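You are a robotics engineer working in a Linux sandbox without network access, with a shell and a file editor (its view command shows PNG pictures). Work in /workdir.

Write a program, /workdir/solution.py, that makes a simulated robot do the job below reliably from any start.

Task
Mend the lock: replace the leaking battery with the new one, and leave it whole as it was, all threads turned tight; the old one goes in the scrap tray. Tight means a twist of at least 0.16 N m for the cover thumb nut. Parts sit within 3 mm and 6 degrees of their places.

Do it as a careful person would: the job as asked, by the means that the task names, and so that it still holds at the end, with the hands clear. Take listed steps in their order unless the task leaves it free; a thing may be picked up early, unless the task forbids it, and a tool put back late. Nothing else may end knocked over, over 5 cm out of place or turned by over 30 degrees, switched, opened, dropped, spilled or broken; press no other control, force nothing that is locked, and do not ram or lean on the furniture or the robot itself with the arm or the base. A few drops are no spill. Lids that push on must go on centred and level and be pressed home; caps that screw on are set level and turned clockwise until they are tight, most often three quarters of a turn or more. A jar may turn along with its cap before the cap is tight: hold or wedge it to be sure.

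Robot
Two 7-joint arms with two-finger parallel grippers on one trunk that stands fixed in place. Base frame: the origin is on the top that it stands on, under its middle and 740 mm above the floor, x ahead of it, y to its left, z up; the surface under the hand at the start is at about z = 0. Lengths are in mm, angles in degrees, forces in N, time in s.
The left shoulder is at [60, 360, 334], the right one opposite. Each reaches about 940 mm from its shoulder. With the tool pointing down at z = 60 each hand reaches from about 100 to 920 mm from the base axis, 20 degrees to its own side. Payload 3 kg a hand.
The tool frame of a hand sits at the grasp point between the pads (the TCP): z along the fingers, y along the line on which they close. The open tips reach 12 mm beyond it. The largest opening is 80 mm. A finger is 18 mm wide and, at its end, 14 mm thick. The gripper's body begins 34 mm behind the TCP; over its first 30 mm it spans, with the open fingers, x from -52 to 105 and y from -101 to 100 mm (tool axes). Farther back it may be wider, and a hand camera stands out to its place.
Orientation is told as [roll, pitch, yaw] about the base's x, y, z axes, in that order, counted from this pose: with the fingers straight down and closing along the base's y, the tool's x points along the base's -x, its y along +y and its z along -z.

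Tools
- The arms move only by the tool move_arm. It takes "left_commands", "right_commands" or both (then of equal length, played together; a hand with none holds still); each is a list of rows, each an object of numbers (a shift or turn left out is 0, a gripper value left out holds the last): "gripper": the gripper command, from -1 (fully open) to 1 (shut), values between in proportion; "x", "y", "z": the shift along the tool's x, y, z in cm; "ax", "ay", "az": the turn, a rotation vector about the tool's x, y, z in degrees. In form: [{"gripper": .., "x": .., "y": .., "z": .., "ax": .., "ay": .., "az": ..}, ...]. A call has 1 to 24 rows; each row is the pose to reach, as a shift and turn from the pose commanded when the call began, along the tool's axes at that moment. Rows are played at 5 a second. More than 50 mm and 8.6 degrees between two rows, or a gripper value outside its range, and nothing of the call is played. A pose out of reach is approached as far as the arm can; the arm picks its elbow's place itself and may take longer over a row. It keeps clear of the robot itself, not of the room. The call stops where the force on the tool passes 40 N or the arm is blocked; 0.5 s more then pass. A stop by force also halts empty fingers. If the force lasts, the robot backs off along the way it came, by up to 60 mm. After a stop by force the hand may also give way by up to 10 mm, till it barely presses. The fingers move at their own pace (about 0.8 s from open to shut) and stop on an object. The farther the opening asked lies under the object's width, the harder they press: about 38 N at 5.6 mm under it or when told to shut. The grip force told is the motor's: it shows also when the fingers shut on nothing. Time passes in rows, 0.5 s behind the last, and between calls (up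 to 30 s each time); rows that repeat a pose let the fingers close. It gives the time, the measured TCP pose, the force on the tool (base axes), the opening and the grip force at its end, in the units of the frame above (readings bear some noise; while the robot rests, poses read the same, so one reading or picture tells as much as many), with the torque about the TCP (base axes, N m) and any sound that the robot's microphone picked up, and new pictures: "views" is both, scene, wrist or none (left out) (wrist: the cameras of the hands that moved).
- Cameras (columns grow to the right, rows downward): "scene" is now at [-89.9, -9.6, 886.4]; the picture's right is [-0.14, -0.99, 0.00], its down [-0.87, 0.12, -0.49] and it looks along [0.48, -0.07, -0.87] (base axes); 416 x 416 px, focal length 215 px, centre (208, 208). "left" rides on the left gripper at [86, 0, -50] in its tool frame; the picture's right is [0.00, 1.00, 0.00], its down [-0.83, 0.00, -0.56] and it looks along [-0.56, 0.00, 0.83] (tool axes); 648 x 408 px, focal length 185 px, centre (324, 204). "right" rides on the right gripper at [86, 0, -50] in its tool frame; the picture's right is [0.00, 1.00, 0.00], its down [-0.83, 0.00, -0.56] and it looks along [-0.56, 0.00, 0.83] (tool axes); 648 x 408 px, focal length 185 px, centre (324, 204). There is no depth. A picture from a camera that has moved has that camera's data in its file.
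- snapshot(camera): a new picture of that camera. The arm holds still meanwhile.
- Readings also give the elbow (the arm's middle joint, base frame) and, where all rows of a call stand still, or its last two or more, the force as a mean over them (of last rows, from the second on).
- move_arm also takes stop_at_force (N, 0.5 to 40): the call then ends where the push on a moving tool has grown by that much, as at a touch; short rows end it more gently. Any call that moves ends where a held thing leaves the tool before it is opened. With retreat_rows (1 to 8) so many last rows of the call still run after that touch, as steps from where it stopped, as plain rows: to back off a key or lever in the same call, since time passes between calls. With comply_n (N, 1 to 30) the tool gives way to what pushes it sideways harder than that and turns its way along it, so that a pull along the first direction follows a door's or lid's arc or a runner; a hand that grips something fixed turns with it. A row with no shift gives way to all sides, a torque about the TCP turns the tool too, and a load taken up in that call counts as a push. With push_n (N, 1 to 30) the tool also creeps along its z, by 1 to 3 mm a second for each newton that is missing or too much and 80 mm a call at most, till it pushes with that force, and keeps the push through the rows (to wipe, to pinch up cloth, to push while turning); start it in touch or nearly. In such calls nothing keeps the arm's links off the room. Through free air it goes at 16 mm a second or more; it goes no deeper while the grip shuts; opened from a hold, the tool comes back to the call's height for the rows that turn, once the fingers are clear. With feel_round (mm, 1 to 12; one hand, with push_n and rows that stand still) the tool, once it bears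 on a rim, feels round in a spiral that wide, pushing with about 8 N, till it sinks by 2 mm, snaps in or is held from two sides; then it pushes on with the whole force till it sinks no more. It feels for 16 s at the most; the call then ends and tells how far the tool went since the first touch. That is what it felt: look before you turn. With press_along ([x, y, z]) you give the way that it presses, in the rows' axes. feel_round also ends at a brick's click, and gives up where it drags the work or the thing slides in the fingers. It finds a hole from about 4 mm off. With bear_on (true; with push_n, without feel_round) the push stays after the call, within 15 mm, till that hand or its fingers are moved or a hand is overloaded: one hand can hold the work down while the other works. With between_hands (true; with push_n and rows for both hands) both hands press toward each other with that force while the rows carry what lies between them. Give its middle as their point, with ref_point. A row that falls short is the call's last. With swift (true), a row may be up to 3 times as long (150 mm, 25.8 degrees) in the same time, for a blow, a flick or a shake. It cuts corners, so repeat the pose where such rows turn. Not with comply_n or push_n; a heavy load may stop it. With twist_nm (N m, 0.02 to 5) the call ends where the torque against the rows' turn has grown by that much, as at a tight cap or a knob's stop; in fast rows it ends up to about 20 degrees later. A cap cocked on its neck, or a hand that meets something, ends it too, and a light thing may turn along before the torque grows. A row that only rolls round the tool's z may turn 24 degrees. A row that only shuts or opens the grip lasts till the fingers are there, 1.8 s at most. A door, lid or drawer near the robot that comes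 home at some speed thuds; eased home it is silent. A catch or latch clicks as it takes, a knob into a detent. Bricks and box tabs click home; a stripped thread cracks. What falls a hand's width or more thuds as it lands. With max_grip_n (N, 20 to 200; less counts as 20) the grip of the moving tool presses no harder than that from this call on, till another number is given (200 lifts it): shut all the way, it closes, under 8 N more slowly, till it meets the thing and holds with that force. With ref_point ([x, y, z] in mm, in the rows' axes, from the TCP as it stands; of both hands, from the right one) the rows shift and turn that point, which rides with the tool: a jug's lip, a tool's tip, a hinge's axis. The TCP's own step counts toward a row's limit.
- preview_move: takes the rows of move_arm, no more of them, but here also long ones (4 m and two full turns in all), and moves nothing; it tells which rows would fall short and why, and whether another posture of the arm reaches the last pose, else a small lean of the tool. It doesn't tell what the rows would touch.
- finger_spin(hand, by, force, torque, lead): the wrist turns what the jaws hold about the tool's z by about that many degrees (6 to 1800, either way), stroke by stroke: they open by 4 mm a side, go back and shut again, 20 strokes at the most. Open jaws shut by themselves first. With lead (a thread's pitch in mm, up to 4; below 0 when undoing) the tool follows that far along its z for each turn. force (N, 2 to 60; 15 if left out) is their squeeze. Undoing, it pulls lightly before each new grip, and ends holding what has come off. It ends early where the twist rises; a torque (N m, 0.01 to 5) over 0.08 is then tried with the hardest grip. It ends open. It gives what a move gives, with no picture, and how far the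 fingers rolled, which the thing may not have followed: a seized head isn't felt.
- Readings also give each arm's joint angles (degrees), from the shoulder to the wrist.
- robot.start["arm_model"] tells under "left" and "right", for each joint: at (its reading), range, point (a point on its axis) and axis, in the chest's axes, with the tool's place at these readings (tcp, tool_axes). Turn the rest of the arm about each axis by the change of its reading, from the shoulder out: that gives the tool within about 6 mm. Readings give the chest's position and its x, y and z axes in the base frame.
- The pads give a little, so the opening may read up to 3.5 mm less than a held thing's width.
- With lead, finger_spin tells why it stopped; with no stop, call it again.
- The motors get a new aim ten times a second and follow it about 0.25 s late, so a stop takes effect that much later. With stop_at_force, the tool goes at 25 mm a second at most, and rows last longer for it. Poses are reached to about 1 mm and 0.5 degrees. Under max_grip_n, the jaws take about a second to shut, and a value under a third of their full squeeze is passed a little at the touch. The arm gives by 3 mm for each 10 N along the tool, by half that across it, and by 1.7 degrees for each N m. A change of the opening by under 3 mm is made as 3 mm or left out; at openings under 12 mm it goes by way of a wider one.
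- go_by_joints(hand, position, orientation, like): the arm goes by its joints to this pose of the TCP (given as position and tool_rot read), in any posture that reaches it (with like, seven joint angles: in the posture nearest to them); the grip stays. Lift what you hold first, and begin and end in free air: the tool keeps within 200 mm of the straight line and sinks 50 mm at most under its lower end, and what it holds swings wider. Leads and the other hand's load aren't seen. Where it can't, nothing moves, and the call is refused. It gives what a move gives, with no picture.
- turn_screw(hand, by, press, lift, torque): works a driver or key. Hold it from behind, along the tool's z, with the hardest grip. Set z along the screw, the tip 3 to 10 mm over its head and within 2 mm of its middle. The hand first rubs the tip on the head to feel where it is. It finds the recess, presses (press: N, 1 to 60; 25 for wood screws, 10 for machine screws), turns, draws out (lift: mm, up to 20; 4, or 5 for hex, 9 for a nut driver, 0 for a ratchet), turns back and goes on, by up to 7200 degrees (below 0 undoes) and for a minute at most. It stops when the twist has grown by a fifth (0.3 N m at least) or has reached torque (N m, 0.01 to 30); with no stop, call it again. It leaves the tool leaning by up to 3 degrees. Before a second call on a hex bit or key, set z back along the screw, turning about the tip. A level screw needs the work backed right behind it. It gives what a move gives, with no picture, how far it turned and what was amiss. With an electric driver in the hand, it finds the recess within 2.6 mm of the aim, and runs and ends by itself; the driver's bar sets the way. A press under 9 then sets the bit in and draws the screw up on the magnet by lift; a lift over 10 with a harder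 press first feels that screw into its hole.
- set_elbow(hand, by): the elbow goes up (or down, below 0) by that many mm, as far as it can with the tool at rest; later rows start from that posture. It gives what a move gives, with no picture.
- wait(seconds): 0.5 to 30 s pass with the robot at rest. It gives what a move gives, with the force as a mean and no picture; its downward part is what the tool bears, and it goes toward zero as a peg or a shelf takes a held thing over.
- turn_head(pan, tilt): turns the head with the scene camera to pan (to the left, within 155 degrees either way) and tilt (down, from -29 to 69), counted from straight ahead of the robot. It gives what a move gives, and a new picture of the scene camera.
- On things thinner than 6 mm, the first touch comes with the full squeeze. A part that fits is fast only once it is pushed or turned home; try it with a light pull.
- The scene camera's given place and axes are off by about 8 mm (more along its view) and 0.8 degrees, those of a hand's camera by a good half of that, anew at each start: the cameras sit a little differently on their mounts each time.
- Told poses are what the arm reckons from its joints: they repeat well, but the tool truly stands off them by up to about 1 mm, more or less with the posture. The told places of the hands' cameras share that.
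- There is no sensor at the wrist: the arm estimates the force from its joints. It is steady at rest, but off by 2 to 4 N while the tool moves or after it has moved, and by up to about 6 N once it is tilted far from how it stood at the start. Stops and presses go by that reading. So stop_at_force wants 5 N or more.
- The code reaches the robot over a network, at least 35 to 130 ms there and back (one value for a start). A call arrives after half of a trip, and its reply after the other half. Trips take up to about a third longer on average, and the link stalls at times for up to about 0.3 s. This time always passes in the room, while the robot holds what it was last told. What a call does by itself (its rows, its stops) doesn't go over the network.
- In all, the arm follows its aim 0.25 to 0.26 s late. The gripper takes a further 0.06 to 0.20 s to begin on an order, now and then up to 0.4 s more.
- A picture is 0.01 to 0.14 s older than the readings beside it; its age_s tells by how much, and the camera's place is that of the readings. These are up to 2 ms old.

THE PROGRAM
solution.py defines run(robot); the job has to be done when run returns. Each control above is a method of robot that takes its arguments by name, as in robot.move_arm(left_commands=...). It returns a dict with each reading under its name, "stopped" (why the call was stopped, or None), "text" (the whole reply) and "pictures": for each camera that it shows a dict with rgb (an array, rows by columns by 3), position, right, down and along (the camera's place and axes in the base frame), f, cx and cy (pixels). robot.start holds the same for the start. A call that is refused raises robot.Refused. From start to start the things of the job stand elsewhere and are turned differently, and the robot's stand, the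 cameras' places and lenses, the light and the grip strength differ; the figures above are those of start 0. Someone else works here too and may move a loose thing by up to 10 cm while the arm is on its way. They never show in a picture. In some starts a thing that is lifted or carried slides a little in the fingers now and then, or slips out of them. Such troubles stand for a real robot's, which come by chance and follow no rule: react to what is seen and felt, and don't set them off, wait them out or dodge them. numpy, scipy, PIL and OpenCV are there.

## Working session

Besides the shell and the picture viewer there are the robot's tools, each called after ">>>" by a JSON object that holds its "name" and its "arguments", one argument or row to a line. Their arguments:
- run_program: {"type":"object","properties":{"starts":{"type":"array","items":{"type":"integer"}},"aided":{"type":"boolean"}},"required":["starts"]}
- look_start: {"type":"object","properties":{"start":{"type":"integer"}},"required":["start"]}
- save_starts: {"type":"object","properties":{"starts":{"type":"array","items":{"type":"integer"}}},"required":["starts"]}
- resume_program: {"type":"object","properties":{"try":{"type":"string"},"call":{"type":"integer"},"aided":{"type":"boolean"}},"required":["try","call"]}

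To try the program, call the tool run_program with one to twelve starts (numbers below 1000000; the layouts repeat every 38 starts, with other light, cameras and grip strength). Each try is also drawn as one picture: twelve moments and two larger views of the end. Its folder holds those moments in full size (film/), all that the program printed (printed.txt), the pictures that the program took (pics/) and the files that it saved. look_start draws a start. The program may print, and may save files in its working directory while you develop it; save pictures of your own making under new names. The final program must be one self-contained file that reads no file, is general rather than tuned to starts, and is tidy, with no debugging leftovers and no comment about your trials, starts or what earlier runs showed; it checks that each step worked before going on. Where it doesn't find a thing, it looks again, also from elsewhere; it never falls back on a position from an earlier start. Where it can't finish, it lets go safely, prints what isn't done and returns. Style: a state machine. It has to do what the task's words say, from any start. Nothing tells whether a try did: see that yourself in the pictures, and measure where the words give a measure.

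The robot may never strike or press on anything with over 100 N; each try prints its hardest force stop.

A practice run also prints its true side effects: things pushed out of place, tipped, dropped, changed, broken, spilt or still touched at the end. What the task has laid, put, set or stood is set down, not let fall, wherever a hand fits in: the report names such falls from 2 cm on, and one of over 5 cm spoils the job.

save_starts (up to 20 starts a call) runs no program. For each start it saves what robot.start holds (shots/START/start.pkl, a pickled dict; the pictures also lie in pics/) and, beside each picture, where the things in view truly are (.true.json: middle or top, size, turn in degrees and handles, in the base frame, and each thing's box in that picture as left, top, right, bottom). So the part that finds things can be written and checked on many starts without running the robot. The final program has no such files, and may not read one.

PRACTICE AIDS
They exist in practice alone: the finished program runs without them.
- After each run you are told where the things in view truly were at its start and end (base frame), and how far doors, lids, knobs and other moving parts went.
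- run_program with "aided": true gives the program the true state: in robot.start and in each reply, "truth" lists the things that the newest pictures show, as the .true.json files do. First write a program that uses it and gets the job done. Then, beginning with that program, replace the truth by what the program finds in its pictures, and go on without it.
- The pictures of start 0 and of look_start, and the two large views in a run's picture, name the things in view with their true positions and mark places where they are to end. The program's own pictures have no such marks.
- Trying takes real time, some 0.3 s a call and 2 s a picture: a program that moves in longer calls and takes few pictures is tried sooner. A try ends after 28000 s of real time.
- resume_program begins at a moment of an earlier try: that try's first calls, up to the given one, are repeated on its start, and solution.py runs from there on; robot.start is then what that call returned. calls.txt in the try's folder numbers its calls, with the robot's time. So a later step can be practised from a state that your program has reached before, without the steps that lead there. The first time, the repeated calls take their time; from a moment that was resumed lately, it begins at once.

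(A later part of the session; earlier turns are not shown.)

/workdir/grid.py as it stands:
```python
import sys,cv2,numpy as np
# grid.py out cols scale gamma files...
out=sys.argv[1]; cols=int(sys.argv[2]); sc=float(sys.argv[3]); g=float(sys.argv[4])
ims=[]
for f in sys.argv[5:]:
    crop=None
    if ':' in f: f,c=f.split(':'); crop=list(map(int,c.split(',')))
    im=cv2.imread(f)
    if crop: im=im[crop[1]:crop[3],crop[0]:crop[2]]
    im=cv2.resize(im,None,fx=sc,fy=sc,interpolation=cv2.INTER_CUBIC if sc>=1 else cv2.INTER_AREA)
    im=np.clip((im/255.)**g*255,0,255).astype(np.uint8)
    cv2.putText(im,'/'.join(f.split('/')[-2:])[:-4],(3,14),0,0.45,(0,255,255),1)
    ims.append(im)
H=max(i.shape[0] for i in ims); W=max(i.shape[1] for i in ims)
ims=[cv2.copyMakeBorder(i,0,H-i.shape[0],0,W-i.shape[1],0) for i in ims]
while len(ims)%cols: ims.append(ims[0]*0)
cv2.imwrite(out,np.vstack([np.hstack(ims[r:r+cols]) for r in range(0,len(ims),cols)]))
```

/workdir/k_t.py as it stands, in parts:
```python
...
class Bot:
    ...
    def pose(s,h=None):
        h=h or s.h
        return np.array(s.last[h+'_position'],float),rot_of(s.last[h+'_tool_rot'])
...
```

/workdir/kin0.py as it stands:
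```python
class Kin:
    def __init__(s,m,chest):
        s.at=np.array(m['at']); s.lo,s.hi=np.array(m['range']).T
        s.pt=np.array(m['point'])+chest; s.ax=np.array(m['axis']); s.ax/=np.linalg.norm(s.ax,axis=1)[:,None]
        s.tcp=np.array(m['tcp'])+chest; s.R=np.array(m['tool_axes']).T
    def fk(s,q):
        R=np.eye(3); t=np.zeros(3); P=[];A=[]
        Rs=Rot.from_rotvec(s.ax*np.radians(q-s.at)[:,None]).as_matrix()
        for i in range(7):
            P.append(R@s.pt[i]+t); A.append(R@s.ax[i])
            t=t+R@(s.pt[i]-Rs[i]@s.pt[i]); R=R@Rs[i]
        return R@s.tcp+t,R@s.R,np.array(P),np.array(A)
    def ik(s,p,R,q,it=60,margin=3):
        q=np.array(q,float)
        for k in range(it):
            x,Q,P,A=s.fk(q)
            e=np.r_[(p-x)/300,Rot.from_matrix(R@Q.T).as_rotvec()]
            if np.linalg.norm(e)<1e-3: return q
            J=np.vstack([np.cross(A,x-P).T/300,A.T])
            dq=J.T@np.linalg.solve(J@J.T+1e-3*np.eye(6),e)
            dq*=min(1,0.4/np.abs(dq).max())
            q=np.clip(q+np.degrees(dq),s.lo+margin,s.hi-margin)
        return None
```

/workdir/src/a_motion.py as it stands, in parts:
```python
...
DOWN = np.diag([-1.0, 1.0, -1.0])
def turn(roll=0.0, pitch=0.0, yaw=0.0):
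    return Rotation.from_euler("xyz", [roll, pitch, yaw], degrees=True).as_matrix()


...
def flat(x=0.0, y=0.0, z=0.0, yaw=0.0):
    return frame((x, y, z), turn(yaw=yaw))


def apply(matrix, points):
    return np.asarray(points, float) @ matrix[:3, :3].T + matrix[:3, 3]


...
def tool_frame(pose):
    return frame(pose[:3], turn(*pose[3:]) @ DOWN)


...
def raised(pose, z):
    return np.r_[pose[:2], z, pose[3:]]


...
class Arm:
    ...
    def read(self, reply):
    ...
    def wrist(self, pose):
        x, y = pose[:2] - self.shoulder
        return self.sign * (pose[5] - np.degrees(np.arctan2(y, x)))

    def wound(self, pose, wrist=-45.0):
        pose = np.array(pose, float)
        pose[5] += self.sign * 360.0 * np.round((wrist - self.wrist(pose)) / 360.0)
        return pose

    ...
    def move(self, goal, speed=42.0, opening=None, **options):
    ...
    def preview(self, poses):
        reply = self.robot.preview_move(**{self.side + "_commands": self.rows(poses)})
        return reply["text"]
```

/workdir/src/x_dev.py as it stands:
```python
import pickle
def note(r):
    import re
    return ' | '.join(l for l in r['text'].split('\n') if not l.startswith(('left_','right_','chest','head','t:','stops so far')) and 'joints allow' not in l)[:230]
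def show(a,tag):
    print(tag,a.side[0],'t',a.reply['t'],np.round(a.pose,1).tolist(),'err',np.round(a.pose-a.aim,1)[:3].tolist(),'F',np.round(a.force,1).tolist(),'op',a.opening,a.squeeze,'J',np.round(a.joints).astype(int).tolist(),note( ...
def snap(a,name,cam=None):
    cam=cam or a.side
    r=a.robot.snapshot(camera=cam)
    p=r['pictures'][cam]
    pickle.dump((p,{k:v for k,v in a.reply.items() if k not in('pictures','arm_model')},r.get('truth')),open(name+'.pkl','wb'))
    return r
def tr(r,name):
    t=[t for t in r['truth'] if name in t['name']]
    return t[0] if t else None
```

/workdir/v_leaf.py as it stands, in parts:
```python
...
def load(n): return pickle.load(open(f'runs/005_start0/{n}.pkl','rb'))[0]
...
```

```bash
cd /workdir; for d in runs/015_*; do echo $d; cat $d/log.txt; done
```

```text
runs/015_start0
free 3:0.28 6:0.29 9:0.14 12:0.19 15:0.18 12:0.08 9:0.31 6:0.12 3:0.27 0:0.11 24:0.05 48:0.08 24:0.19 0:0.29 (-103.0, [382.0, 3.0, 80.0], -103.0)
grip 38.4 24.2 [-0.06, 0.19, 0.31] (-103.0, [382.0, 3.0, 80.0], -103.0)
undo 2:0.28/24.2 4:0.16/24.2 6:0.11/24.2 8:0.13/24.2 10:0.28/24.2 12:0.16/24.2 14:0.23/24.2 16:0.23/24.2 18:0.16/24.2 20:0.20/24.2 (-83.0, [382.0, 3.0, 80.0], -103.0)
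undo 40:0.09/24.2 60:0.38/24.2 (-43.0, [382.0, 3.0, 80.0], -103.0)
do 56:0.14/24.2 52:0.16/24.2 48:0.15/24.2 44:0.08/24.2 40:0.24/24.2 36:0.25/24.2 32:0.35/24.2 28:0.07/24.2 24:0.17/24.2 20:0.10/24.2 (-83.0, [382.0, 3.0, 80.0], -103.0)
do 18:0.39/24.2 16:0.06/24.2 14:0.24/24.2 12:0.16/24.2 10:0.00/24.2 8:0.25/24.2 6:0.21/24.2 4:0.30/24.2 2:0.08/24.2 0:0.26/24.2 (-103.0, [382.0, 3.0, 80.0], -103.0)
over -2:0.33/24.2 -4:0.27/24.2 -6:0.32/24.2 -8:0.28/24.2 -10:0.41/24.2 -12:0.30/24.2 -14:0.21/24.2 -16:0.25/24.2 -18:0.25/24.2 -20:0.25/24.0 (-119.0, [382.0, 3.0, 80.0], -103.0)
over -22:0.30/24.0 -24:0.24/23.8 -26:0.28/23.8 -28:0.01/23.5 -30:0.09/23.3 -32:0.05/23.1 -34:0.15/22.9 -36:0.12/22.7 -38:0.25/22.4 -40:0.32/22.4 (-120.0, [382.0, 3.0, 80.0], -103.0)
over -42:0.44/22.4 -44:0.39/22.4 -46:0.27/22.4 -48:0.31/22.4 -50:0.49/22.4 -52:0.48/22.4 -54:0.64/22.4 -56:0.51/22.7 -58:0.56/22.7 -60:0.69/22.7 (-137.0, [382.0, 3.0, 80.0], -103.0)
over -62:0.57/22.7 -64:0.50(-63)/22.9 -66:0.71/23.1 -68:0.42/23.3 -70:0.64/23.5 -72:0.50/23.8 -74:0.54/23.8 -76:0.50/24.0 -78:0.44/24.0 -80:0.26/24.0 (-141.0, [382.0, 3.0, 80.0], -103.0)
over -82:0.28/24.2 -84:0.07/24.2 -86:0.04/24.2 -88:0.09/24.0 -90:0.16/24.0 -92:0.04/23.8 -94:0.11/23.5 -96:0.00/23.3 -98:0.16/23.1 -100:0.02/22.9 (-141.0, [382.0, 3.0, 80.0], -103.0)
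over -102:-0.07/22.7 -104:0.21/22.4 -106:0.35/22.4 -108:0.58(-107)/22.4 -110:0.56(-109)/22.7 -112:0.52/22.9 -114:0.66/23.1 -116:0.47/23.3 -118:0.46/23.5 -120:0.39/23.8 (-143.0, [382.0, 3.0, 80.0], -103.0)
runs/015_start4
free 3:-0.07 6:0.12 9:0.24 12:-0.10 15:-0.10 12:-0.04 9:-0.07 6:-0.15 3:-0.11 0:-0.01 24:0.10 48:-0.06 24:0.00 0:-0.01 (-92.0, [300.0, 3.0, 80.0], -92.0)
grip 37.8 24.0 [-0.26, 0.11, -0.11] (-92.0, [300.0, 3.0, 80.0], -92.0)
undo 2:-0.04/24.0 4:0.16/24.0 6:0.02/24.0 8:-0.07/24.0 10:0.06/24.0 12:0.12/24.0 14:0.11/24.0 16:-0.12/24.0 18:0.00/24.0 20:-0.03/24.0 (-72.0, [300.0, 3.0, 80.0], -92.0)
undo 40:0.01/24.0 60:-0.02/24.0 (-32.0, [300.0, 3.0, 80.0], -92.0)
do 56:-0.06/24.0 52:-0.09/24.0 48:-0.17/24.0 44:0.24/24.0 40:0.14/24.0 36:0.17/24.0 32:-0.06/24.0 28:-0.03/24.0 24:0.03/24.0 20:-0.14/24.0 (-72.0, [300.0, 3.0, 80.0], -92.0)
do 18:0.03/24.0 16:0.26/24.0 14:0.02/24.0 12:-0.26/24.0 10:0.24/24.0 8:-0.10/24.0 6:0.15/24.0 4:0.05/24.0 2:0.13/24.0 0:0.13/24.0 (-92.0, [300.0, 3.0, 80.0], -92.0)
over -2:-0.14/24.0 -4:0.09/24.0 -6:0.04/24.0 -8:0.07/24.0 -10:0.32/24.0 -12:-0.07/24.0 -14:0.14/24.0 -16:0.09/24.0 -18:0.13/24.0 -20:0.10/24.0 (-111.0, [300.0, 3.0, 80.0], -92.0)
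over -22:0.25/24.0 -24:0.28/24.0 -26:0.06/24.0 -28:0.23/24.0 -30:0.08/23.8 -32:0.18/23.8 -34:0.08/23.6 -36:0.14/23.4 -38:0.11/23.1 -40:-0.27/22.9 (-114.0, [300.0, 3.0, 80.0], -92.0)
over -42:0.03/22.6 -44:0.13/22.5 -46:0.35/22.5 -48:0.14/22.5 -50:0.38/22.5 -52:0.34/22.5 -54:0.38/22.5 -56:0.47/22.5 -58:0.45(-57)/22.5 -60:0.44/22.6 (-127.0, [300.0, 3.0, 80.0], -92.0)
over -62:0.54/22.6 -64:0.53(-63)/22.6 -66:0.39(-65)/22.8 -68:0.35(-67)/22.9 -70:0.56/23.2 -72:0.39/23.4 -74:0.42/23.6 -76:0.37(-75)/23.7 -78:0.32/23.8 -80:0.22/23.8 (-132.0, [300.0, 3.0, 80.0], -92.0)
over -82:0.24/24.0 -84:0.24/24.1 -86:0.09/24.1 -88:0.14/24.1 -90:0.17/24.0 -92:0.03/24.0 -94:0.31/23.8 -96:0.03/23.7 -98:0.04/23.6 -100:-0.06/23.2 (-133.0, [300.0, 3.0, 80.0], -92.0)
over -102:-0.09/23.1 -104:-0.11/22.8 -106:-0.17/22.6 -108:0.15/22.6 -110:0.43/22.5 -112:0.45/22.6 -114:0.64/22.8 -116:0.54(-115)/22.9 -118:0.37/23.1 -120:0.36/23.4 (-135.0, [300.0, 3.0, 80.0], -92.0)
runs/015_start6
free 3:-0.12 6:-0.08 9:-0.01 12:-0.04 15:-0.06 12:-0.04 9:-0.04 6:-0.13 3:-0.14 0:-0.09 24:-0.09 48:-0.10 24:-0.21 0:-0.17 (-39.0, [199.0, -26.0, 80.0], -39.0)
grip 29.3 24.1 [0.41, 0.14, -0.16] (-39.0, [199.0, -26.0, 80.0], -39.0)
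undo 2:-0.14/24.1 4:-0.06/24.1 6:-0.02/24.1 8:-0.09/24.1 10:0.00/24.1 12:-0.07/24.1 14:0.00/24.1 16:-0.09/24.1 18:-0.11/24.1 20:0.08/24.1 (-19.0, [199.0, -26.0, 80.0], -39.0)
undo 40:-0.13/24.1 60:-0.13/24.1 (21.0, [199.0, -26.0, 80.0], -39.0)
do 56:-0.10/24.1 52:-0.20/24.1 48:0.01/24.1 44:0.04/24.1 40:-0.09/24.1 36:-0.30/24.1 32:-0.12/24.1 28:-0.18/24.1 24:-0.23/24.1 20:-0.08/24.1 (-19.0, [199.0, -26.0, 80.0], -39.0)
do 18:-0.10/24.1 16:-0.18/24.1 14:-0.10/24.1 12:-0.11/24.1 10:-0.03/24.1 8:-0.05/24.1 6:-0.07/24.1 4:-0.07/24.1 2:-0.16/24.1 0:-0.25/24.1 (-39.0, [199.0, -26.0, 80.0], -39.0)
over -2:-0.15/24.1 -4:-0.20/24.1 -6:-0.16/24.1 -8:-0.07/24.1 -10:0.00/24.1 -12:0.12/24.1 -14:0.01/24.1 -16:0.06/24.1 -18:0.04/24.1 -20:0.00/24.2 (-56.0, [199.0, -26.0, 80.0], -39.0)
over -22:0.05/24.1 -24:-0.04/24.0 -26:-0.17/23.9 -28:-0.14/23.8 -30:-0.13/23.8 -32:0.01/23.4 -34:-0.07/23.2 -36:-0.25/22.9 -38:-0.27/22.7 -40:-0.04/22.6 (-57.0, [199.0, -26.0, 80.0], -39.0)
over -42:0.05/22.6 -44:0.15/22.6 -46:0.15/22.6 -48:0.23/22.6 -50:0.10/22.6 -52:0.20/22.6 -54:0.33/22.6 -56:0.14/22.6 -58:0.12/22.6 -60:0.20/22.7 (-73.0, [199.0, -26.0, 80.0], -39.0)
over -62:0.30/22.9 -64:0.25/23.2 -66:0.21/23.4 -68:0.33/23.5 -70:0.25/23.8 -72:0.12/23.9 -74:0.20/24.0 -76:0.19/24.1 -78:0.11/24.1 -80:0.15/24.2 (-75.0, [199.0, -26.0, 80.0], -39.0)
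over -82:0.15/24.2 -84:0.00/24.2 -86:0.06/24.1 -88:-0.10/24.0 -90:-0.05/23.9 -92:-0.05/23.8 -94:-0.16/23.6 -96:-0.14/23.4 -98:-0.16/23.2 -100:-0.16/22.9 (-75.0, [199.0, -26.0, 80.0], -39.0)
over -102:-0.05/22.7 -104:0.17/22.6 -106:0.27/22.6 -108:0.46(-107)/22.7 -110:0.30(-109)/22.9 -112:0.23/23.2 -114:0.19/23.4 -116:0.29/23.6 -118:0.25/23.8 -120:0.17/23.9 (-77.0, [199.0, -26.0, 80.0], -39.0)
```

```bash
cd /workdir; for s in 7 13 16 24 26 36 17; do echo == $s; grep -E '^nut 116|^!' runs/012_start$s/printed.txt | sed "s/[a-z]* joints allow a turn about the tool.s z of: \[[^]]*\]//" | cut -c1-330; done; python3 grid.py v/a.png 3 1.5 0.8 runs/012_start{16,13,7}/pics/004_scene.png
```

```text
== 7
!hover l t 18.1 [154.6, -194.7, 170.2, -0.2, -0.2, -168.1] err [0.0, 0.0, 0.0] F [1.3, -1.6, -2.3] op 80.0 0.1 J [55, 17, 25, 124, -11, 41, -80] left hand out of reach, approached as far as the arm can: row 5 (row 5: the arm would meet the other arm; short by 7.0 mm and 2.0 degrees)
nut 116 [ 150. -222.] 1 left hand would fall short: row 1, 2, 3, 4, 5, 6, 7, 8, 9, 10, 11, 12 (row 1: the arm would meet the other arm; short by 26.0 mm and 41.0 degrees; no 
nut 116 [ 150. -222.] -1 left hand would fall short: row 1, 2, 3, 4, 5, 6, 7, 8, 9, 10, 11, 12 (row 1: the arm would meet the other arm; short by 26.0 mm and 41.0 degrees; no 
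!lift l t 28.3 [166.9, -132.7, 160.6, 0.1, 0.3, -190.9] err [-0.1, 0.8, 0.6] F [0.5, 0.8, -3.1] op 22.8 29.2 J [49, 10, 28, 136, -8, 35, -107] heard: pop
== 13
!hover l t 18.8 [174.7, -227.1, 169.6, 0.0, 0.0, -155.8] err [0.0, 0.0, 0.0] F [-0.6, 1.3, -0.3] op 80.0 0.0 J [57, 22, 23, 116, -12, 44, -69] left hand out of reach, approached as far as the arm can: row 6 (row 6: the arm would meet the other arm; short by 9.0 mm and 2.0 degrees)
nut 116 [ 174. -242.] 1 left hand would fall short: row 1, 2, 3, 4, 5, 6, 7, 8, 9, 10, 11, 12 (row 1: the arm would meet the other arm; short by 15.0 mm and 32.0 degrees; no 
nut 116 [ 174. -242.] -1 left hand would fall short: row 1, 2, 3, 4, 5, 6, 7, 8, 9, 10, 11, 12 (row 1: the arm would meet the other arm; short by 15.0 mm and 32.0 degrees; no 
!lift l t 28.2 [176.8, -152.2, 160.9, 0.0, 0.1, -181.9] err [-0.3, -0.2, 0.9] F [-0.1, 1.4, -2.3] op 22.7 35.0 J [52, 12, 25, 132, -9, 37, -98] heard: pop
!lift l t 49.0 [175.3, -195.8, 159.7, 0.0, 0.1, -182.0] err [-0.3, 0.2, -0.3] F [-1.6, 2.2, -1.2] op 12.5 35.0 J [48, 20, 30, 123, -16, 41, -93] heard: pop
!lift l t 81.9 [560.2, 419.6, 137.4, 0.0, 0.1, -179.9] err [0.0, 0.0, 0.0] F [-0.6, 1.7, -1.2] op 0.0 27.5 J [-2, 11, -5, 137, 2, 32, -188] stopped in row 5 (left hand): the held thing left the tool; the commanded pose is now the measured one
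== 16
!hover l t 17.7 [126.4, -174.9, 169.6, -0.1, 0.2, -167.3] err [0.0, 0.0, 0.0] F [-0.3, -2.0, 1.7] op 80.1 0.1 J [58, 13, 24, 129, -9, 39, -78] left hand out of reach, approached as far as the arm can: row 5 (row 5: the arm would meet the other arm; short by 12.0 mm and 3.0 degrees)
nut 116 [ 122. -207.] 1 left hand would fall short: row 1, 2, 3, 4, 5, 6, 7, 8, 9, 10, 11, 12 (row 1: the arm would meet the other arm; short by 26.0 mm and 32.0 degrees; no 
nut 116 [ 122. -207.] -1 left hand would fall short: row 1, 2, 3, 4, 5, 6, 7, 8, 9, 10, 11, 12 (row 1: the arm would meet the other arm; short by 26.0 mm and 32.0 degrees; no 
== 24
nut 116 [ 121. -172.] 1 left hand would fall short: row 9, 10, 11, 12 (row 9: the arm would meet the robot's body; short by 0.0 mm and 18.0 degrees; another posture of the ar
nut 116 [ 121. -172.] -1 left hand would fall short: row 6, 7, 8, 9, 10, 11, 12 (row 6: the arm would meet the robot's body; short by 0.0 mm and 16.0 degrees; no clear posture
!lift l t 27.2 [134.9, -82.9, 160.4, 0.1, -0.1, -188.9] err [-0.0, -0.2, 0.4] F [1.1, -0.7, -1.8] op 22.6 39.1 J [55, 1, 25, 147, 0, 32, -108] heard: pop
!lift l t 47.2 [128.3, -126.1, 160.4, -0.2, 0.0, -189.1] err [0.3, 0.0, 0.4] F [0.4, -0.6, 0.0] op 12.5 39.1 J [44, 8, 37, 139, -9, 35, -101] heard: pop
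== 26
!hover l t 17.4 [164.3, -212.3, 170.4, -0.1, 0.1, -164.9] err [0.0, 0.0, 0.0] F [-1.3, 1.3, 0.4] op 79.9 0.0 J [53, 20, 28, 120, -14, 43, -76] left hand out of reach, approached as far as the arm can: row 5 (row 5: the arm would meet the other arm; short by 3.0 mm and 1.0 degrees)
nut 116 [ 161. -235.] 1 left hand would fall short: row 1, 2, 3, 4, 5, 6, 7, 8, 9, 10, 11, 12 (row 1: the arm would meet the other arm; short by 23.0 mm and 40.0 degrees; no 
nut 116 [ 161. -235.] -1 left hand would fall short: row 1, 2, 3, 4, 5, 6, 7, 8, 9, 10, 11, 12 (row 1: the arm would meet the other arm; short by 23.0 mm and 40.0 degrees; no 
!lift l t 26.8 [174.8, -144.9, 158.9, 0.2, -0.1, -189.1] err [-0.1, 0.8, -1.1] F [0.3, 1.7, -0.1] op 22.7 35.5 J [47, 12, 29, 134, -10, 36, -105] heard: pop
!lift l t 47.3 [168.4, -188.6, 162.0, 0.0, -0.3, -189.0] err [0.4, 0.5, 2.0] F [-0.5, 0.7, 0.3] op 12.4 35.5 J [48, 18, 31, 125, -14, 40, -100] heard: pop
== 36
nut 116 [ 265. -282.] 1 every row is in reach
nut 116 [ 265. -282.] -1 every row is in reach
!lift l t 27.8 [238.6, -195.9, 159.9, -0.1, -0.1, -163.0] err [-0.0, -0.0, -0.1] F [0.3, 0.6, -2.0] op 22.8 33.7 J [33, 25, 40, 119, -24, 44, -75] heard: pop
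!lift l t 48.5 [251.4, -238.1, 160.0, 0.0, 0.0, -163.2] err [-0.1, -0.2, 0.0] F [-0.5, 0.5, 0.2] op 12.6 34.7 J [38, 32, 37, 109, -25, 48, -75] heard: pop
! l t 144.1 [478.2, 331.9, 268.1, -0.3, 0.1, 0.5] err [-1.8, 1.9, -11.9] F [-2.2, -1.2, 1.2] op 35.8 0.1 J [-27, -20, 31, 147, 13, 51, -6] heard: thud
== 17
nut 116 [ 269. -199.] 1 every row is in reach
nut 116 [ 269. -199.] -1 every row is in reach
!lift l t 27.6 [220.5, -123.5, 159.6, 0.1, -0.1, -147.0] err [0.3, 0.3, -0.4] F [-0.9, 0.0, -3.6] op 22.7 28.6 J [34, 12, 36, 135, -12, 36, -67] heard: pop
!lift l t 47.7 [243.8, -160.9, 159.9, 0.1, -0.1, -147.0] err [-0.3, -0.2, -0.1] F [-0.5, 0.7, -2.5] op 12.6 29.3 J [38, 18, 32, 126, -15, 39, -66] heard: pop
!lift l t 121.9 [558.5, 371.3, 133.1, -0.2, -0.1, -179.6] err [0.0, 0.0, 0.0] F [0.1, 1.5, -0.5] op 0.0 23.0 J [-20, 12, 18, 138, -7, 31, -176] stopped in row 5 (left hand): the held thing left the tool; the commanded pose is now the measured one[ WARN:0@0.014] global loadsave.cpp:275 findDecoder imread_('runs/012_start16/pics/004_scene.png'): can't open/read file: check file path/integrity
Traceback (most recent call last):
  File "/workdir/grid.py", line 10, in <module>
    im=cv2.resize(im,None,fx=sc,fy=sc,interpolation=cv2.INTER_CUBIC if sc>=1 else cv2.INTER_AREA)
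cv2.error: OpenCV(4.12.0) /io/opencv/modules/imgproc/src/resize.cpp:4208: error: (-215:Assertion failed) !ssize.empty() in function 'resize'
```

View /workdir/v/a.png

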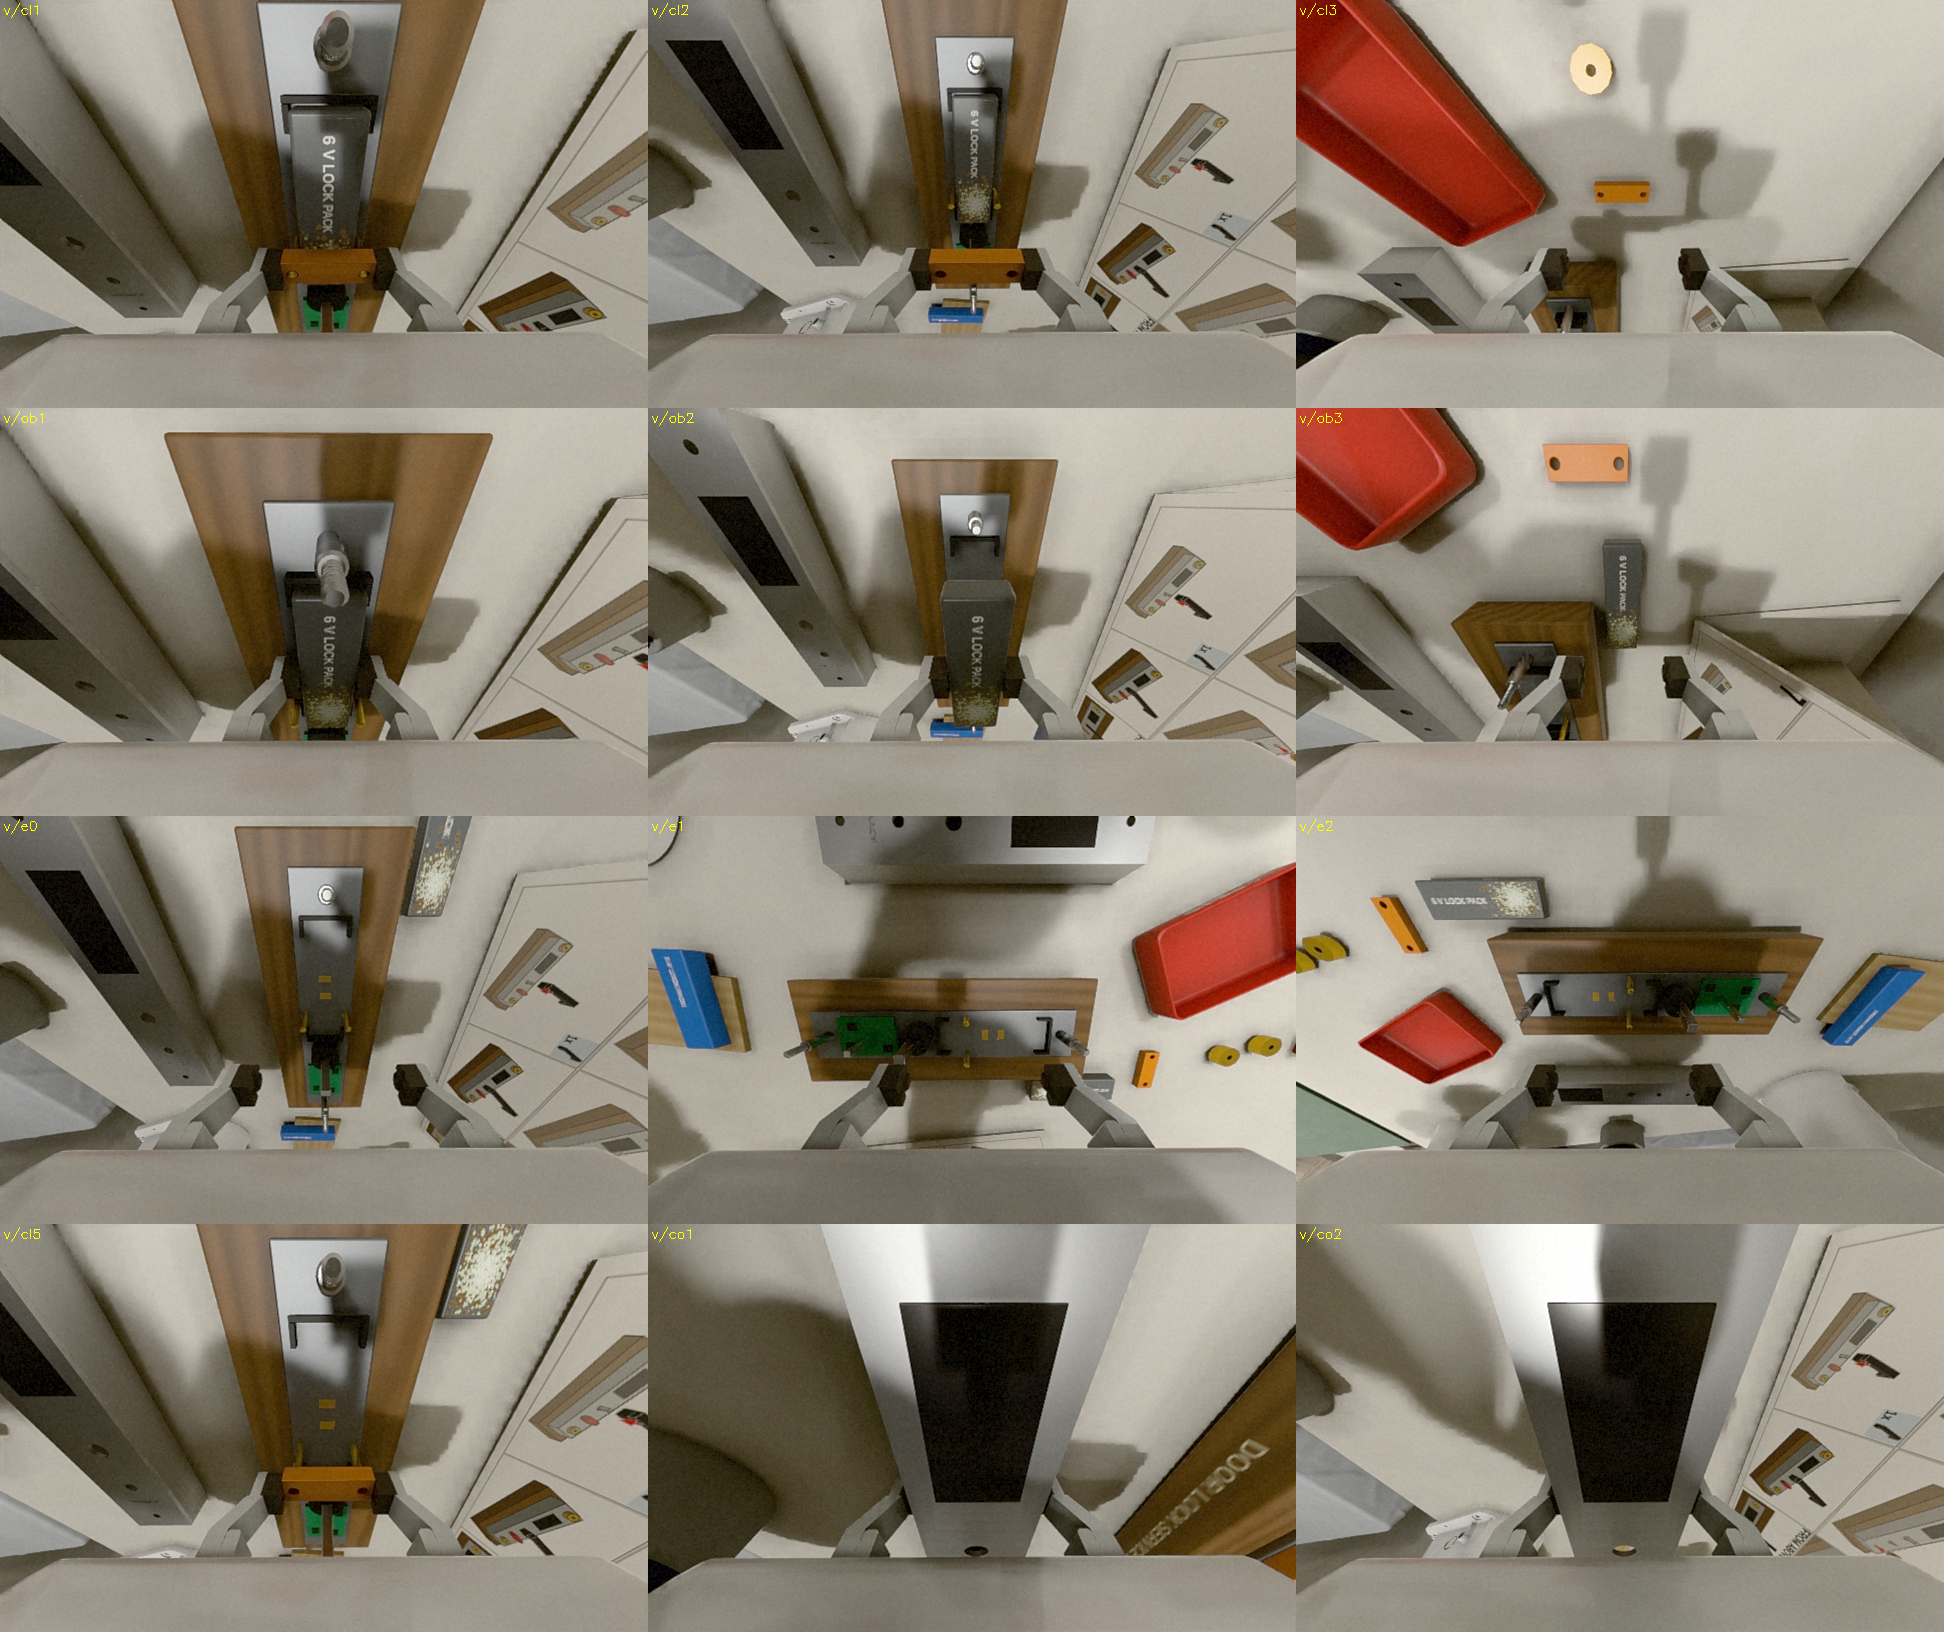

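```bash
cd /workdir; grep -hE 'MOVED|CHANGED|LOST|SLID' runs/012_start*/printed.txt | cut -c1-200; cat v_top.py; python3 - <<'E'
import pickle,cv2,numpy as np
ims=[]
for s in (2,6,7,9,13,14,16,17,20,24,26,36):
    p=pickle.load(open(f'runs/012_start{s}/scene0.pkl','rb'))[0]
    im=p['rgb'][:,:,::-1].copy(); cv2.putText(im,str(s)+' f%d'%p['f'],(3,14),0,0.5,(0,255,255),1); ims.append(im)
cv2.imwrite('v/a.png',np.vstack([np.hstack(ims[i:i+4]) for i in range(0,12,4)]))
E
```

```text
d lever op 22.7 0.0 27.9 ([52.0, -0.0, 5.0], 0) ([53.0, -1.0, 116.0], 0) ([53.0, -51.0, 13.0], 0) SLID
LOST {'name': 'door lever', 'centre': [613.0, 421.0, 21.0], 'size': [23.0, 126.0, 42.0], 'yaw': -92.0, 'tilt': 0, 'foot_top_z': [0.0, 42.0]} {'name': 'door lever', 'centre': [613.0, 421.0, 21.0], 'siz
CHANGED door lever [228.0, -154.0, 95.0] [613.0, 421.0, 21.0] -92.0
f lever op 22.7 0.0 22.9 ([54.0, 0.0, -5.0], 0) ([56.0, -6.0, 112.0], 0) ([603.0, -206.0, 109.0], 0) SLID
LOST {'name': 'door lever', 'centre': [614.0, 378.0, 21.0], 'size': [23.0, 126.0, 42.0], 'yaw': -94.0, 'tilt': 0, 'foot_top_z': [0.0, 42.0]} None
CHANGED door lever [263.0, -96.0, 95.0] [614.0, 378.0, 21.0] -94.0
CHANGED door lever [285.0, -124.0, 95.0] [287.0, -121.0, 64.0] -126.0
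a lever op 22.6 22.6 38.4 ([50.0, 1.0, 5.0], 0) ([51.0, 0.0, 4.0], 0) ([51.0, 0.0, 9.0], 4) SLID
CHANGED door lever [226.0, -153.0, 95.0] [228.0, -153.0, 63.0] -98.0
CHANGED door lever [288.0, -181.0, 95.0] [374.0, 227.0, 11.0] 12.0
b turn op 12.6 0.0 23.4 ([-0.0, -0.0, 4.0], 0) ([0.0, -1.0, 4.0], 0) ([-9.0, 10.0, 23.0], 0) SLID
LOST {'name': 'thumb turn', 'centre': [461.0, 328.0, 11.0], 'size': [13.0, 32.0, 22.0], 'yaw': -105.0, 'tilt': 0, 'foot_top_z': [0.0, 22.0]} {'name': 'thumb turn', 'centre': [461.0, 328.0, 11.0], 'siz
f lever op 22.8 22.8 30.5 ([51.0, -1.0, 5.0], 0) ([51.0, -0.0, 5.0], 0) ([52.0, -1.0, 8.0], 3) SLID
CHANGED door lever [341.0, -76.0, 95.0] [344.0, -73.0, 99.0] -39.0
a lever op 22.8 22.8 28.8 ([52.0, -1.0, 5.0], 0) ([52.0, -1.0, 6.0], 0) ([50.0, 0.0, 6.0], 0) SLID
import pickle,cv2,numpy as np,json,sys
out=[]
for s in map(int,sys.argv[1:]):
    d=pickle.load(open(f'shots/{s}/start.pkl','rb')); p=d['pictures']['scene']
    Y,X=np.meshgrid(np.arange(700,-800,-3.),np.arange(900,-200,-3.))
    P=np.stack([X,Y,0*X],-1)-p['position']
    z=P@p['along']; x=P@p['right']/z*p['f']+p['cx']-.5; y=P@p['down']/z*p['f']+p['cy']-.5
    im=cv2.remap(p['rgb'],x.astype('f'),y.astype('f'),cv2.INTER_CUBIC)
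    im=np.clip((im/255.)**0.7*255*1.1,0,255).astype(np.uint8)
    for gx in range(-200,900,100):
        for gy in range(-700,800,100):
            cv2.circle(im,(int((700-gy)/3),int((900-gx)/3)),1 if gx and gy else 2,(0,255,0),-1)
    cv2.putText(im,str(s),(3,15),0,0.5,(255,255,0),1)
    out.append(im)
cv2.imwrite('v/a.png',np.vstack([np.hstack(out[r*3:r*3+3]) for r in range(len(out)//3)])[...,::-1])
```

View /workdir/v/a.png

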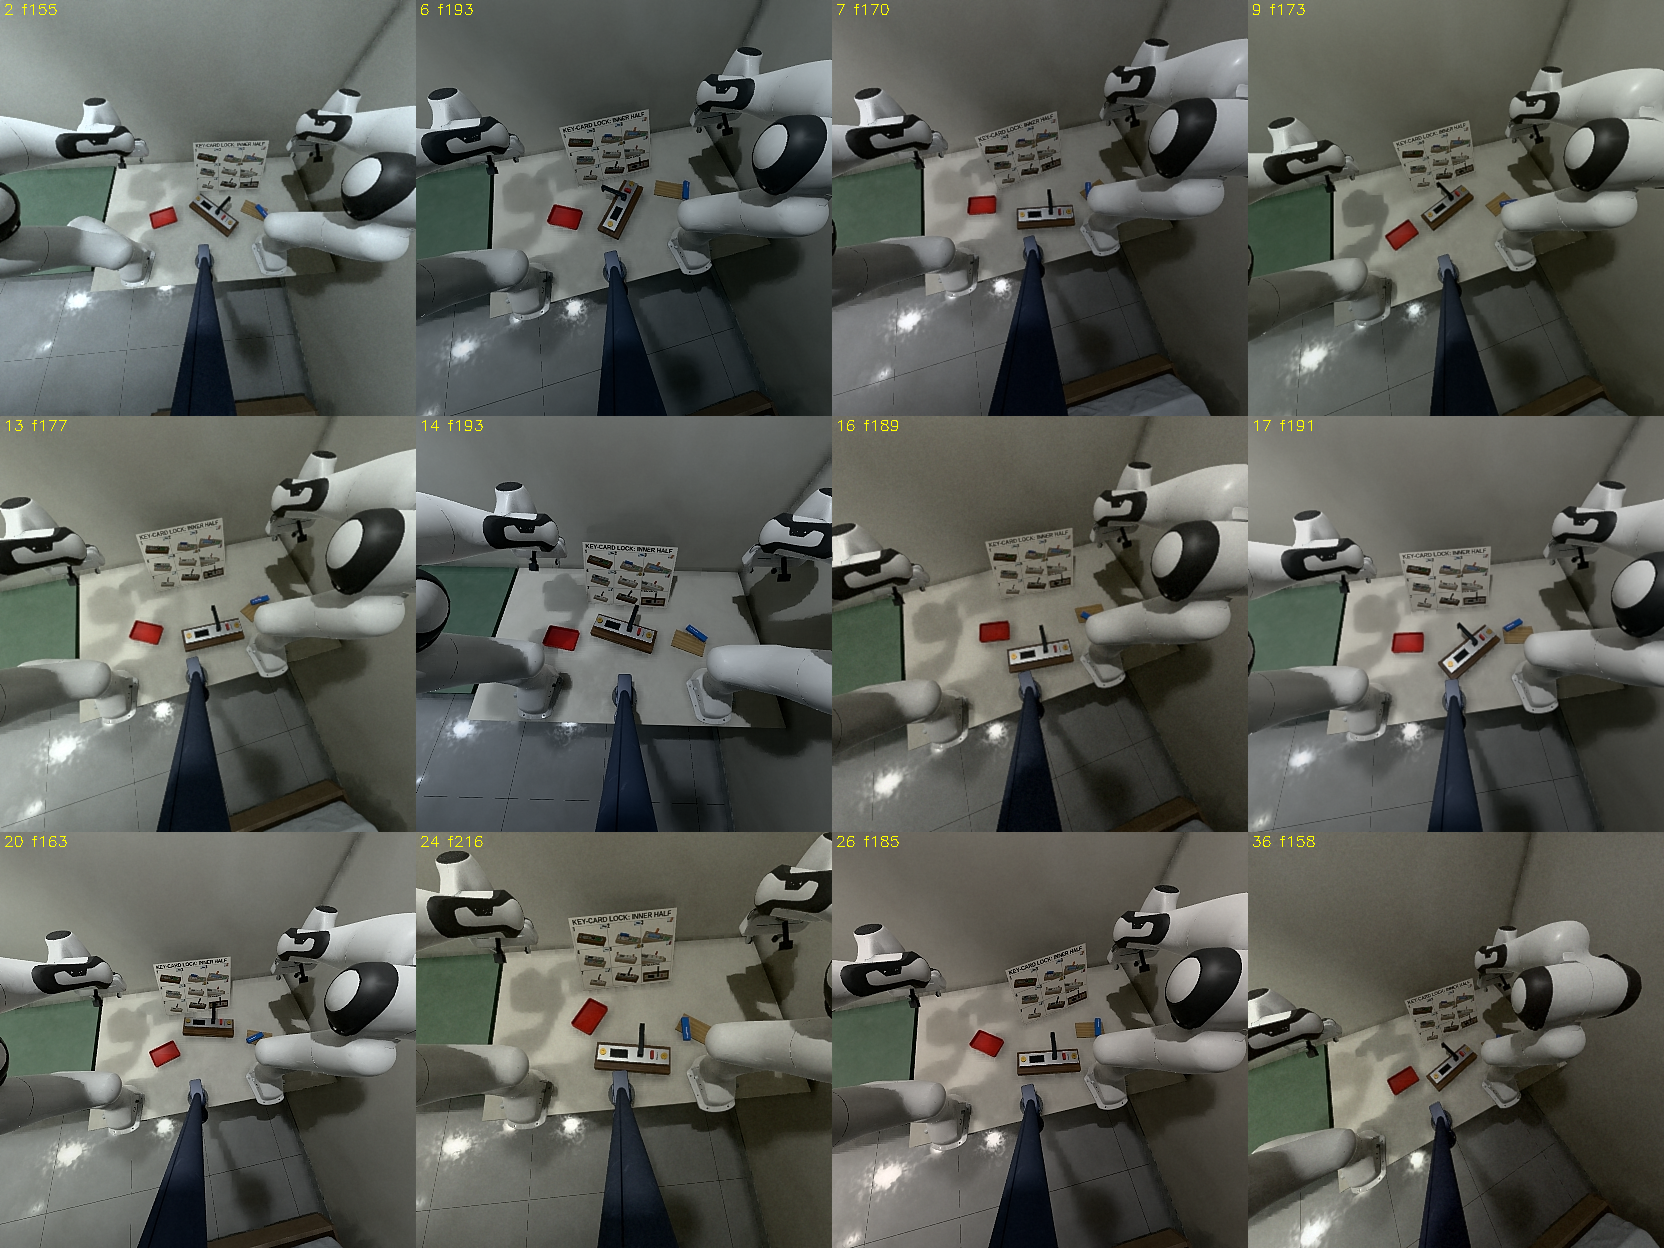

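```bash
cd /workdir; cat > t.py <<'E'
import pickle,numpy as np,json
from scipy.spatial.transform import Rotation as Rot
from scipy.optimize import least_squares
exec(open('kin0.py').read()); exec(open('src/a_motion.py').read())
d=pickle.load(open('shots/0/start.pkl','rb'))
for side,sg in(('right',-1),('left',1)):
  K=Kin(d['arm_model'][side],np.array(d['chest position']))
  for pos,yaw in (((380,430*sg,520),0),((400,430*sg,450),0)):
    for j1 in (50,):
        def res(v):
            q=np.r_[j1,v]; x,Q,P,A=K.fk(q); return np.r_[(x-pos)/300,Rot.from_matrix(Q@(turn(yaw=yaw)@DOWN).T).as_rotvec()]
        s=least_squares(res,[-20,-50,130,0,50,0]); q=np.r_[j1,s.x]; print(side,pos,np.round(q),s.cost,np.round(K.fk(q)[2][3]))
L=[]
for s in range(38):
    T={}
    for c in ('scene','left','right'):
        for t in json.load(open(f'shots/{s}/pics/000_{c}.true.json'))['things']: T[t['name']]=t
    f=lambda n:(T[n]['centre'][0],T[n]['centre'][1],T[n]['yaw']) if n in T else None
    L.append((f('door lock'),f('new battery'),f('scrap tray') or (tuple(T['lock scrap']['top'][:2])+(T['lock scrap']['yaw'],) if 'lock scrap' in T else None)))
open('src/x_layouts.py','w').write('LAY=%r\n'%L)
print([np.round(pickle.load(open(f'shots/{s}/start.pkl','rb'))['chest position']) for s in range(0,38,6)])
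E
python3 t.py
```

```text
right (380, -430, 520) [ 50. -56. -34. 125. -28. 103.  22.] 3.5318008275020873e-19 [ -48. -560.  569.]
right (400, -430, 450) [ 50. -57. -40. 135. -32.  94.  23.] 7.064729900581285e-14 [ -47. -570.  561.]
left (380, 430, 520) [ 50. -56. -34. 125. -28. 103.  22.] 3.598037294971907e-19 [-48. 560. 569.]
left (400, 430, 450) [ 50. -57. -40. 135. -32.  94.  23.] 7.18370442220788e-14 [-47. 569. 561.]
[array([ -0.,   0., 334.]), array([ -0.,   0., 334.]), array([ -0.,   0., 334.]), array([ -0.,  -0., 334.]), array([  0.,  -0., 334.]), array([  0.,  -0., 334.]), array([ -0.,   0., 334.])]
```

```bash
cd /workdir; cat > t.py <<'E'
import pickle,numpy as np,json
from scipy.spatial.transform import Rotation as Rot
from scipy.optimize import least_squares
exec(open('kin0.py').read()); exec(open('src/a_motion.py').read())
d=pickle.load(open('shots/0/start.pkl','rb'))
side='right'
K=Kin(d['arm_model'][side],np.array(d['chest position']))
for j in ([50,-20,-55,115],[50,-25,-50,120],[50,-15,-55,110],[45,-25,-45,120],[50,-10,-60,105]):
    def res(v):
        q=np.r_[j,v]; x,Q,P,A=K.fk(q); return Rot.from_matrix(Q@(turn(yaw=0)@DOWN).T).as_rotvec()
    s=least_squares(res,[0,90,0]); q=np.r_[j,s.x]; print(np.round(q),np.round(K.fk(q)[0]),np.round(K.fk(q)[2][3]))
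E
python3 t.py
```

```text
[ 50. -20. -55. 115. -17.  77.   0.] [ 551. -472.  433.] [  71. -452.  647.]
[ 50. -25. -50. 120. -19.  77.   7.] [ 533. -433.  428.] [  53. -466.  643.]
[ 50. -15. -55. 110. -12.  79.  -2.] [ 568. -463.  450.] [  88. -431.  651.]
[ 45. -25. -45. 120. -18.  79.   6.] [ 524. -430.  440.] [  44. -458.  645.]
[ 50. -10. -60. 105.  -9.  80.  -8.] [ 579. -497.  460.] [ 105. -417.  652.]
```

```bash
cd /workdir; cat > src/e13.py <<'E'
def run(robot):
    A=Arm(robot,'left',robot.start); B=Arm(robot,'right',robot.start)
    out=open('log.txt','w')
    def P(*a): print(*a,file=out,flush=True)
    def joints(a,pos,like):
        a.read(robot.go_by_joints(hand=a.side,position=[pos[0],pos[1]*a.sign,pos[2]],orientation=[0,0,0],like=like)); a.aim=a.pose.copy(); show(a,'joints')
    import re
    def bad(a,poses):
        t=a.preview(poses)
        m=re.search(r'fall short: row ([0-9, ]*)',t)
        return ([int(x) for x in m.group(1).replace(',',' ').split()],t) if m else ([],t)
    park=((500,420,420),[50,-28,-48,124,-20,78,8]); ready=((480,300,300),[5,-10,0,138,0,53,0])
    joints(B,*park); snap(B,'scene0','scene')
    A.move([420,60,260,0,0,-90]); show(A,'ready')
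    for s in (7,12,13,16,19,25,26,24,8,5,10):
        x,y,yaw=LAY[s][0]; n=apply(flat(x,y,0,yaw),[116,0,87]); az=np.degrees(np.arctan2(n[1]+360,n[0]-60))
        base=A.wound(np.r_[n,0,0,az+180]); res=[]
        for sg in (1,-1):
            b,t=bad(A,[raised(base,160),base]+[base+[0,0,0,0,0,sg*10*i] for i in range(1,16)]); res.append((b[0]-3)*10 if b else 150)
            if b and b[0]<3: P(t[:200])
        tu=A.wound(np.r_[apply(flat(x,y,0,yaw),[70,0,89]),0,0,yaw-90]); b,t=bad(A,[raised(tu,170),tu])
        P('nut',s,np.round(n),'J7',round(A.wrist(base)),res,'turn',b)
    def batt(a,s,pitches):
        x,y,yaw=LAY[s][1]; ok=[]
        for pitch in pitches:
            for flip in (0,180):
                g=a.wound(np.r_[x,y,24,0,pitch,yaw+flip]); up=g.copy(); up[:3]-=tool_frame(g)[:3,2]*90
                b,t=bad(a,[raised(up,200),up,g])
                if not b: ok.append((pitch,flip))
            if ok: break
        P('batt',a.side,s,LAY[s][1],'r',round(np.hypot(x-60,y-a.shoulder[1])),ok or t[:170])
    for s in range(38): batt(A,s,(0,15,30))
    joints(A,*ready); joints(A,*park); joints(B,*ready); snap(B,'scene1','scene')
    for s in range(38): batt(B,s,(0,15,30))
    for s in (14,22,2,11,12,28,29,32,1,17):
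        x,y,yaw=LAY[s][2]; res=[]
        for flip in (0,180):
            g=B.wound(np.r_[x,y,22,0,0,yaw+flip]); b,t=bad(B,[B.wound(np.r_[350,-50,220,0,0,yaw+flip]),raised(g,150),g]); res.append(t[:120] if b else 'ok')
        P('tray',s,LAY[s][2],res)
E
cat src/a_motion.py src/x_dev.py src/x_layouts.py src/e13.py > solution.py
```

```text
(no output)
```

>>> {"name": "run_program", "arguments": {
  "starts": [0],
  "aided": true
}}

```text
start 0: the program ran to its end; ended at 41 s after 380 calls; force stops 0; side effects: none; picture: runs/016_start0/film.png
truly, at the start (base frame, mm): door lock middle [356.0, -110.0, 48.0], turned -103.0 degrees; new battery middle [264.0, -368.0, 17.0], turned -15.0 degrees; lock cover middle [356.0, -110.0, 55.0], turned -103.0 degrees; door lever middle [401.0, -147.0, 95.0], turned -103.0 degrees; lock scrap top [338.0, 192.0, 4.0], turned -77.0 degrees; leaflet middle [605.0, -238.0, 133.0], turned -97.0 degrees; parts board middle [265.0, -415.0, 4.0], turned -110.0 degrees; scrap tray middle [338.0, 192.0, 15.0], turned -77.0 degrees
truly, at the end (base frame, mm): door lock middle [356.0, -110.0, 48.0], turned -103.0 degrees; new battery middle [264.0, -368.0, 17.0], turned -15.0 degrees; lock cover middle [356.0, -110.0, 55.0], turned -103.0 degrees; cover thumb nut middle [382.0, 3.0, 80.0], turned -103.0 degrees; cover thumb nut middle [331.0, -223.0, 80.0], turned -103.0 degrees; thumb turn middle [341.0, -178.0, 85.0], turned -103.0 degrees; door lever middle [401.0, -147.0, 95.0], turned -103.0 degrees; lock scrap top [338.0, 192.0, 4.0], turned -77.0 degrees; leaflet middle [605.0, -238.0, 133.0], turned -97.0 degrees; parts board middle [265.0, -415.0, 4.0], turned -110.0 degrees
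joints r t 2.1 [499.9, -420.4, 419.6, 0.1, -0.1, -0.1] err [0.0, 0.0, 0.0] F [1.6, -0.5, 0.7] op 80.1 0.1 J [46, -31, -45, 127, -22, 77, 11] 
ready l t 5.8 [419.9, 60.0, 259.7, -0.2, -0.1, -90.0] err [-0.1, 0.0, -0.3] F [-0.3, -0.8, 0.0] op 80.1 0.0 J [23, -8, 17, 139, 4, 49, -53] 
joints l t 23.0 [480.1, 300.0, 300.0, 0.2, -0.2, 0.0] err [0.0, 0.0, 0.0] F [0.0, -1.3, -0.2] op 80.1 0.0 J [5, -19, 3, 144, 1, 55, 7] 
joints l t 25.1 [500.2, 419.9, 420.2, 0.1, 0.0, 0.1] err [0.0, 0.0, 0.0] F [-0.2, -0.5, -1.1] op 80.1 0.1 J [46, -31, -45, 127, -22, 78, 11] 
joints r t 27.2 [480.6, -300.3, 299.8, 0.2, -0.1, 0.1] err [0.0, 0.0, 0.0] F [0.3, -1.8, 0.4] op 80.1 0.0 J [6, -19, 2, 144, 1, 55, 7]
```

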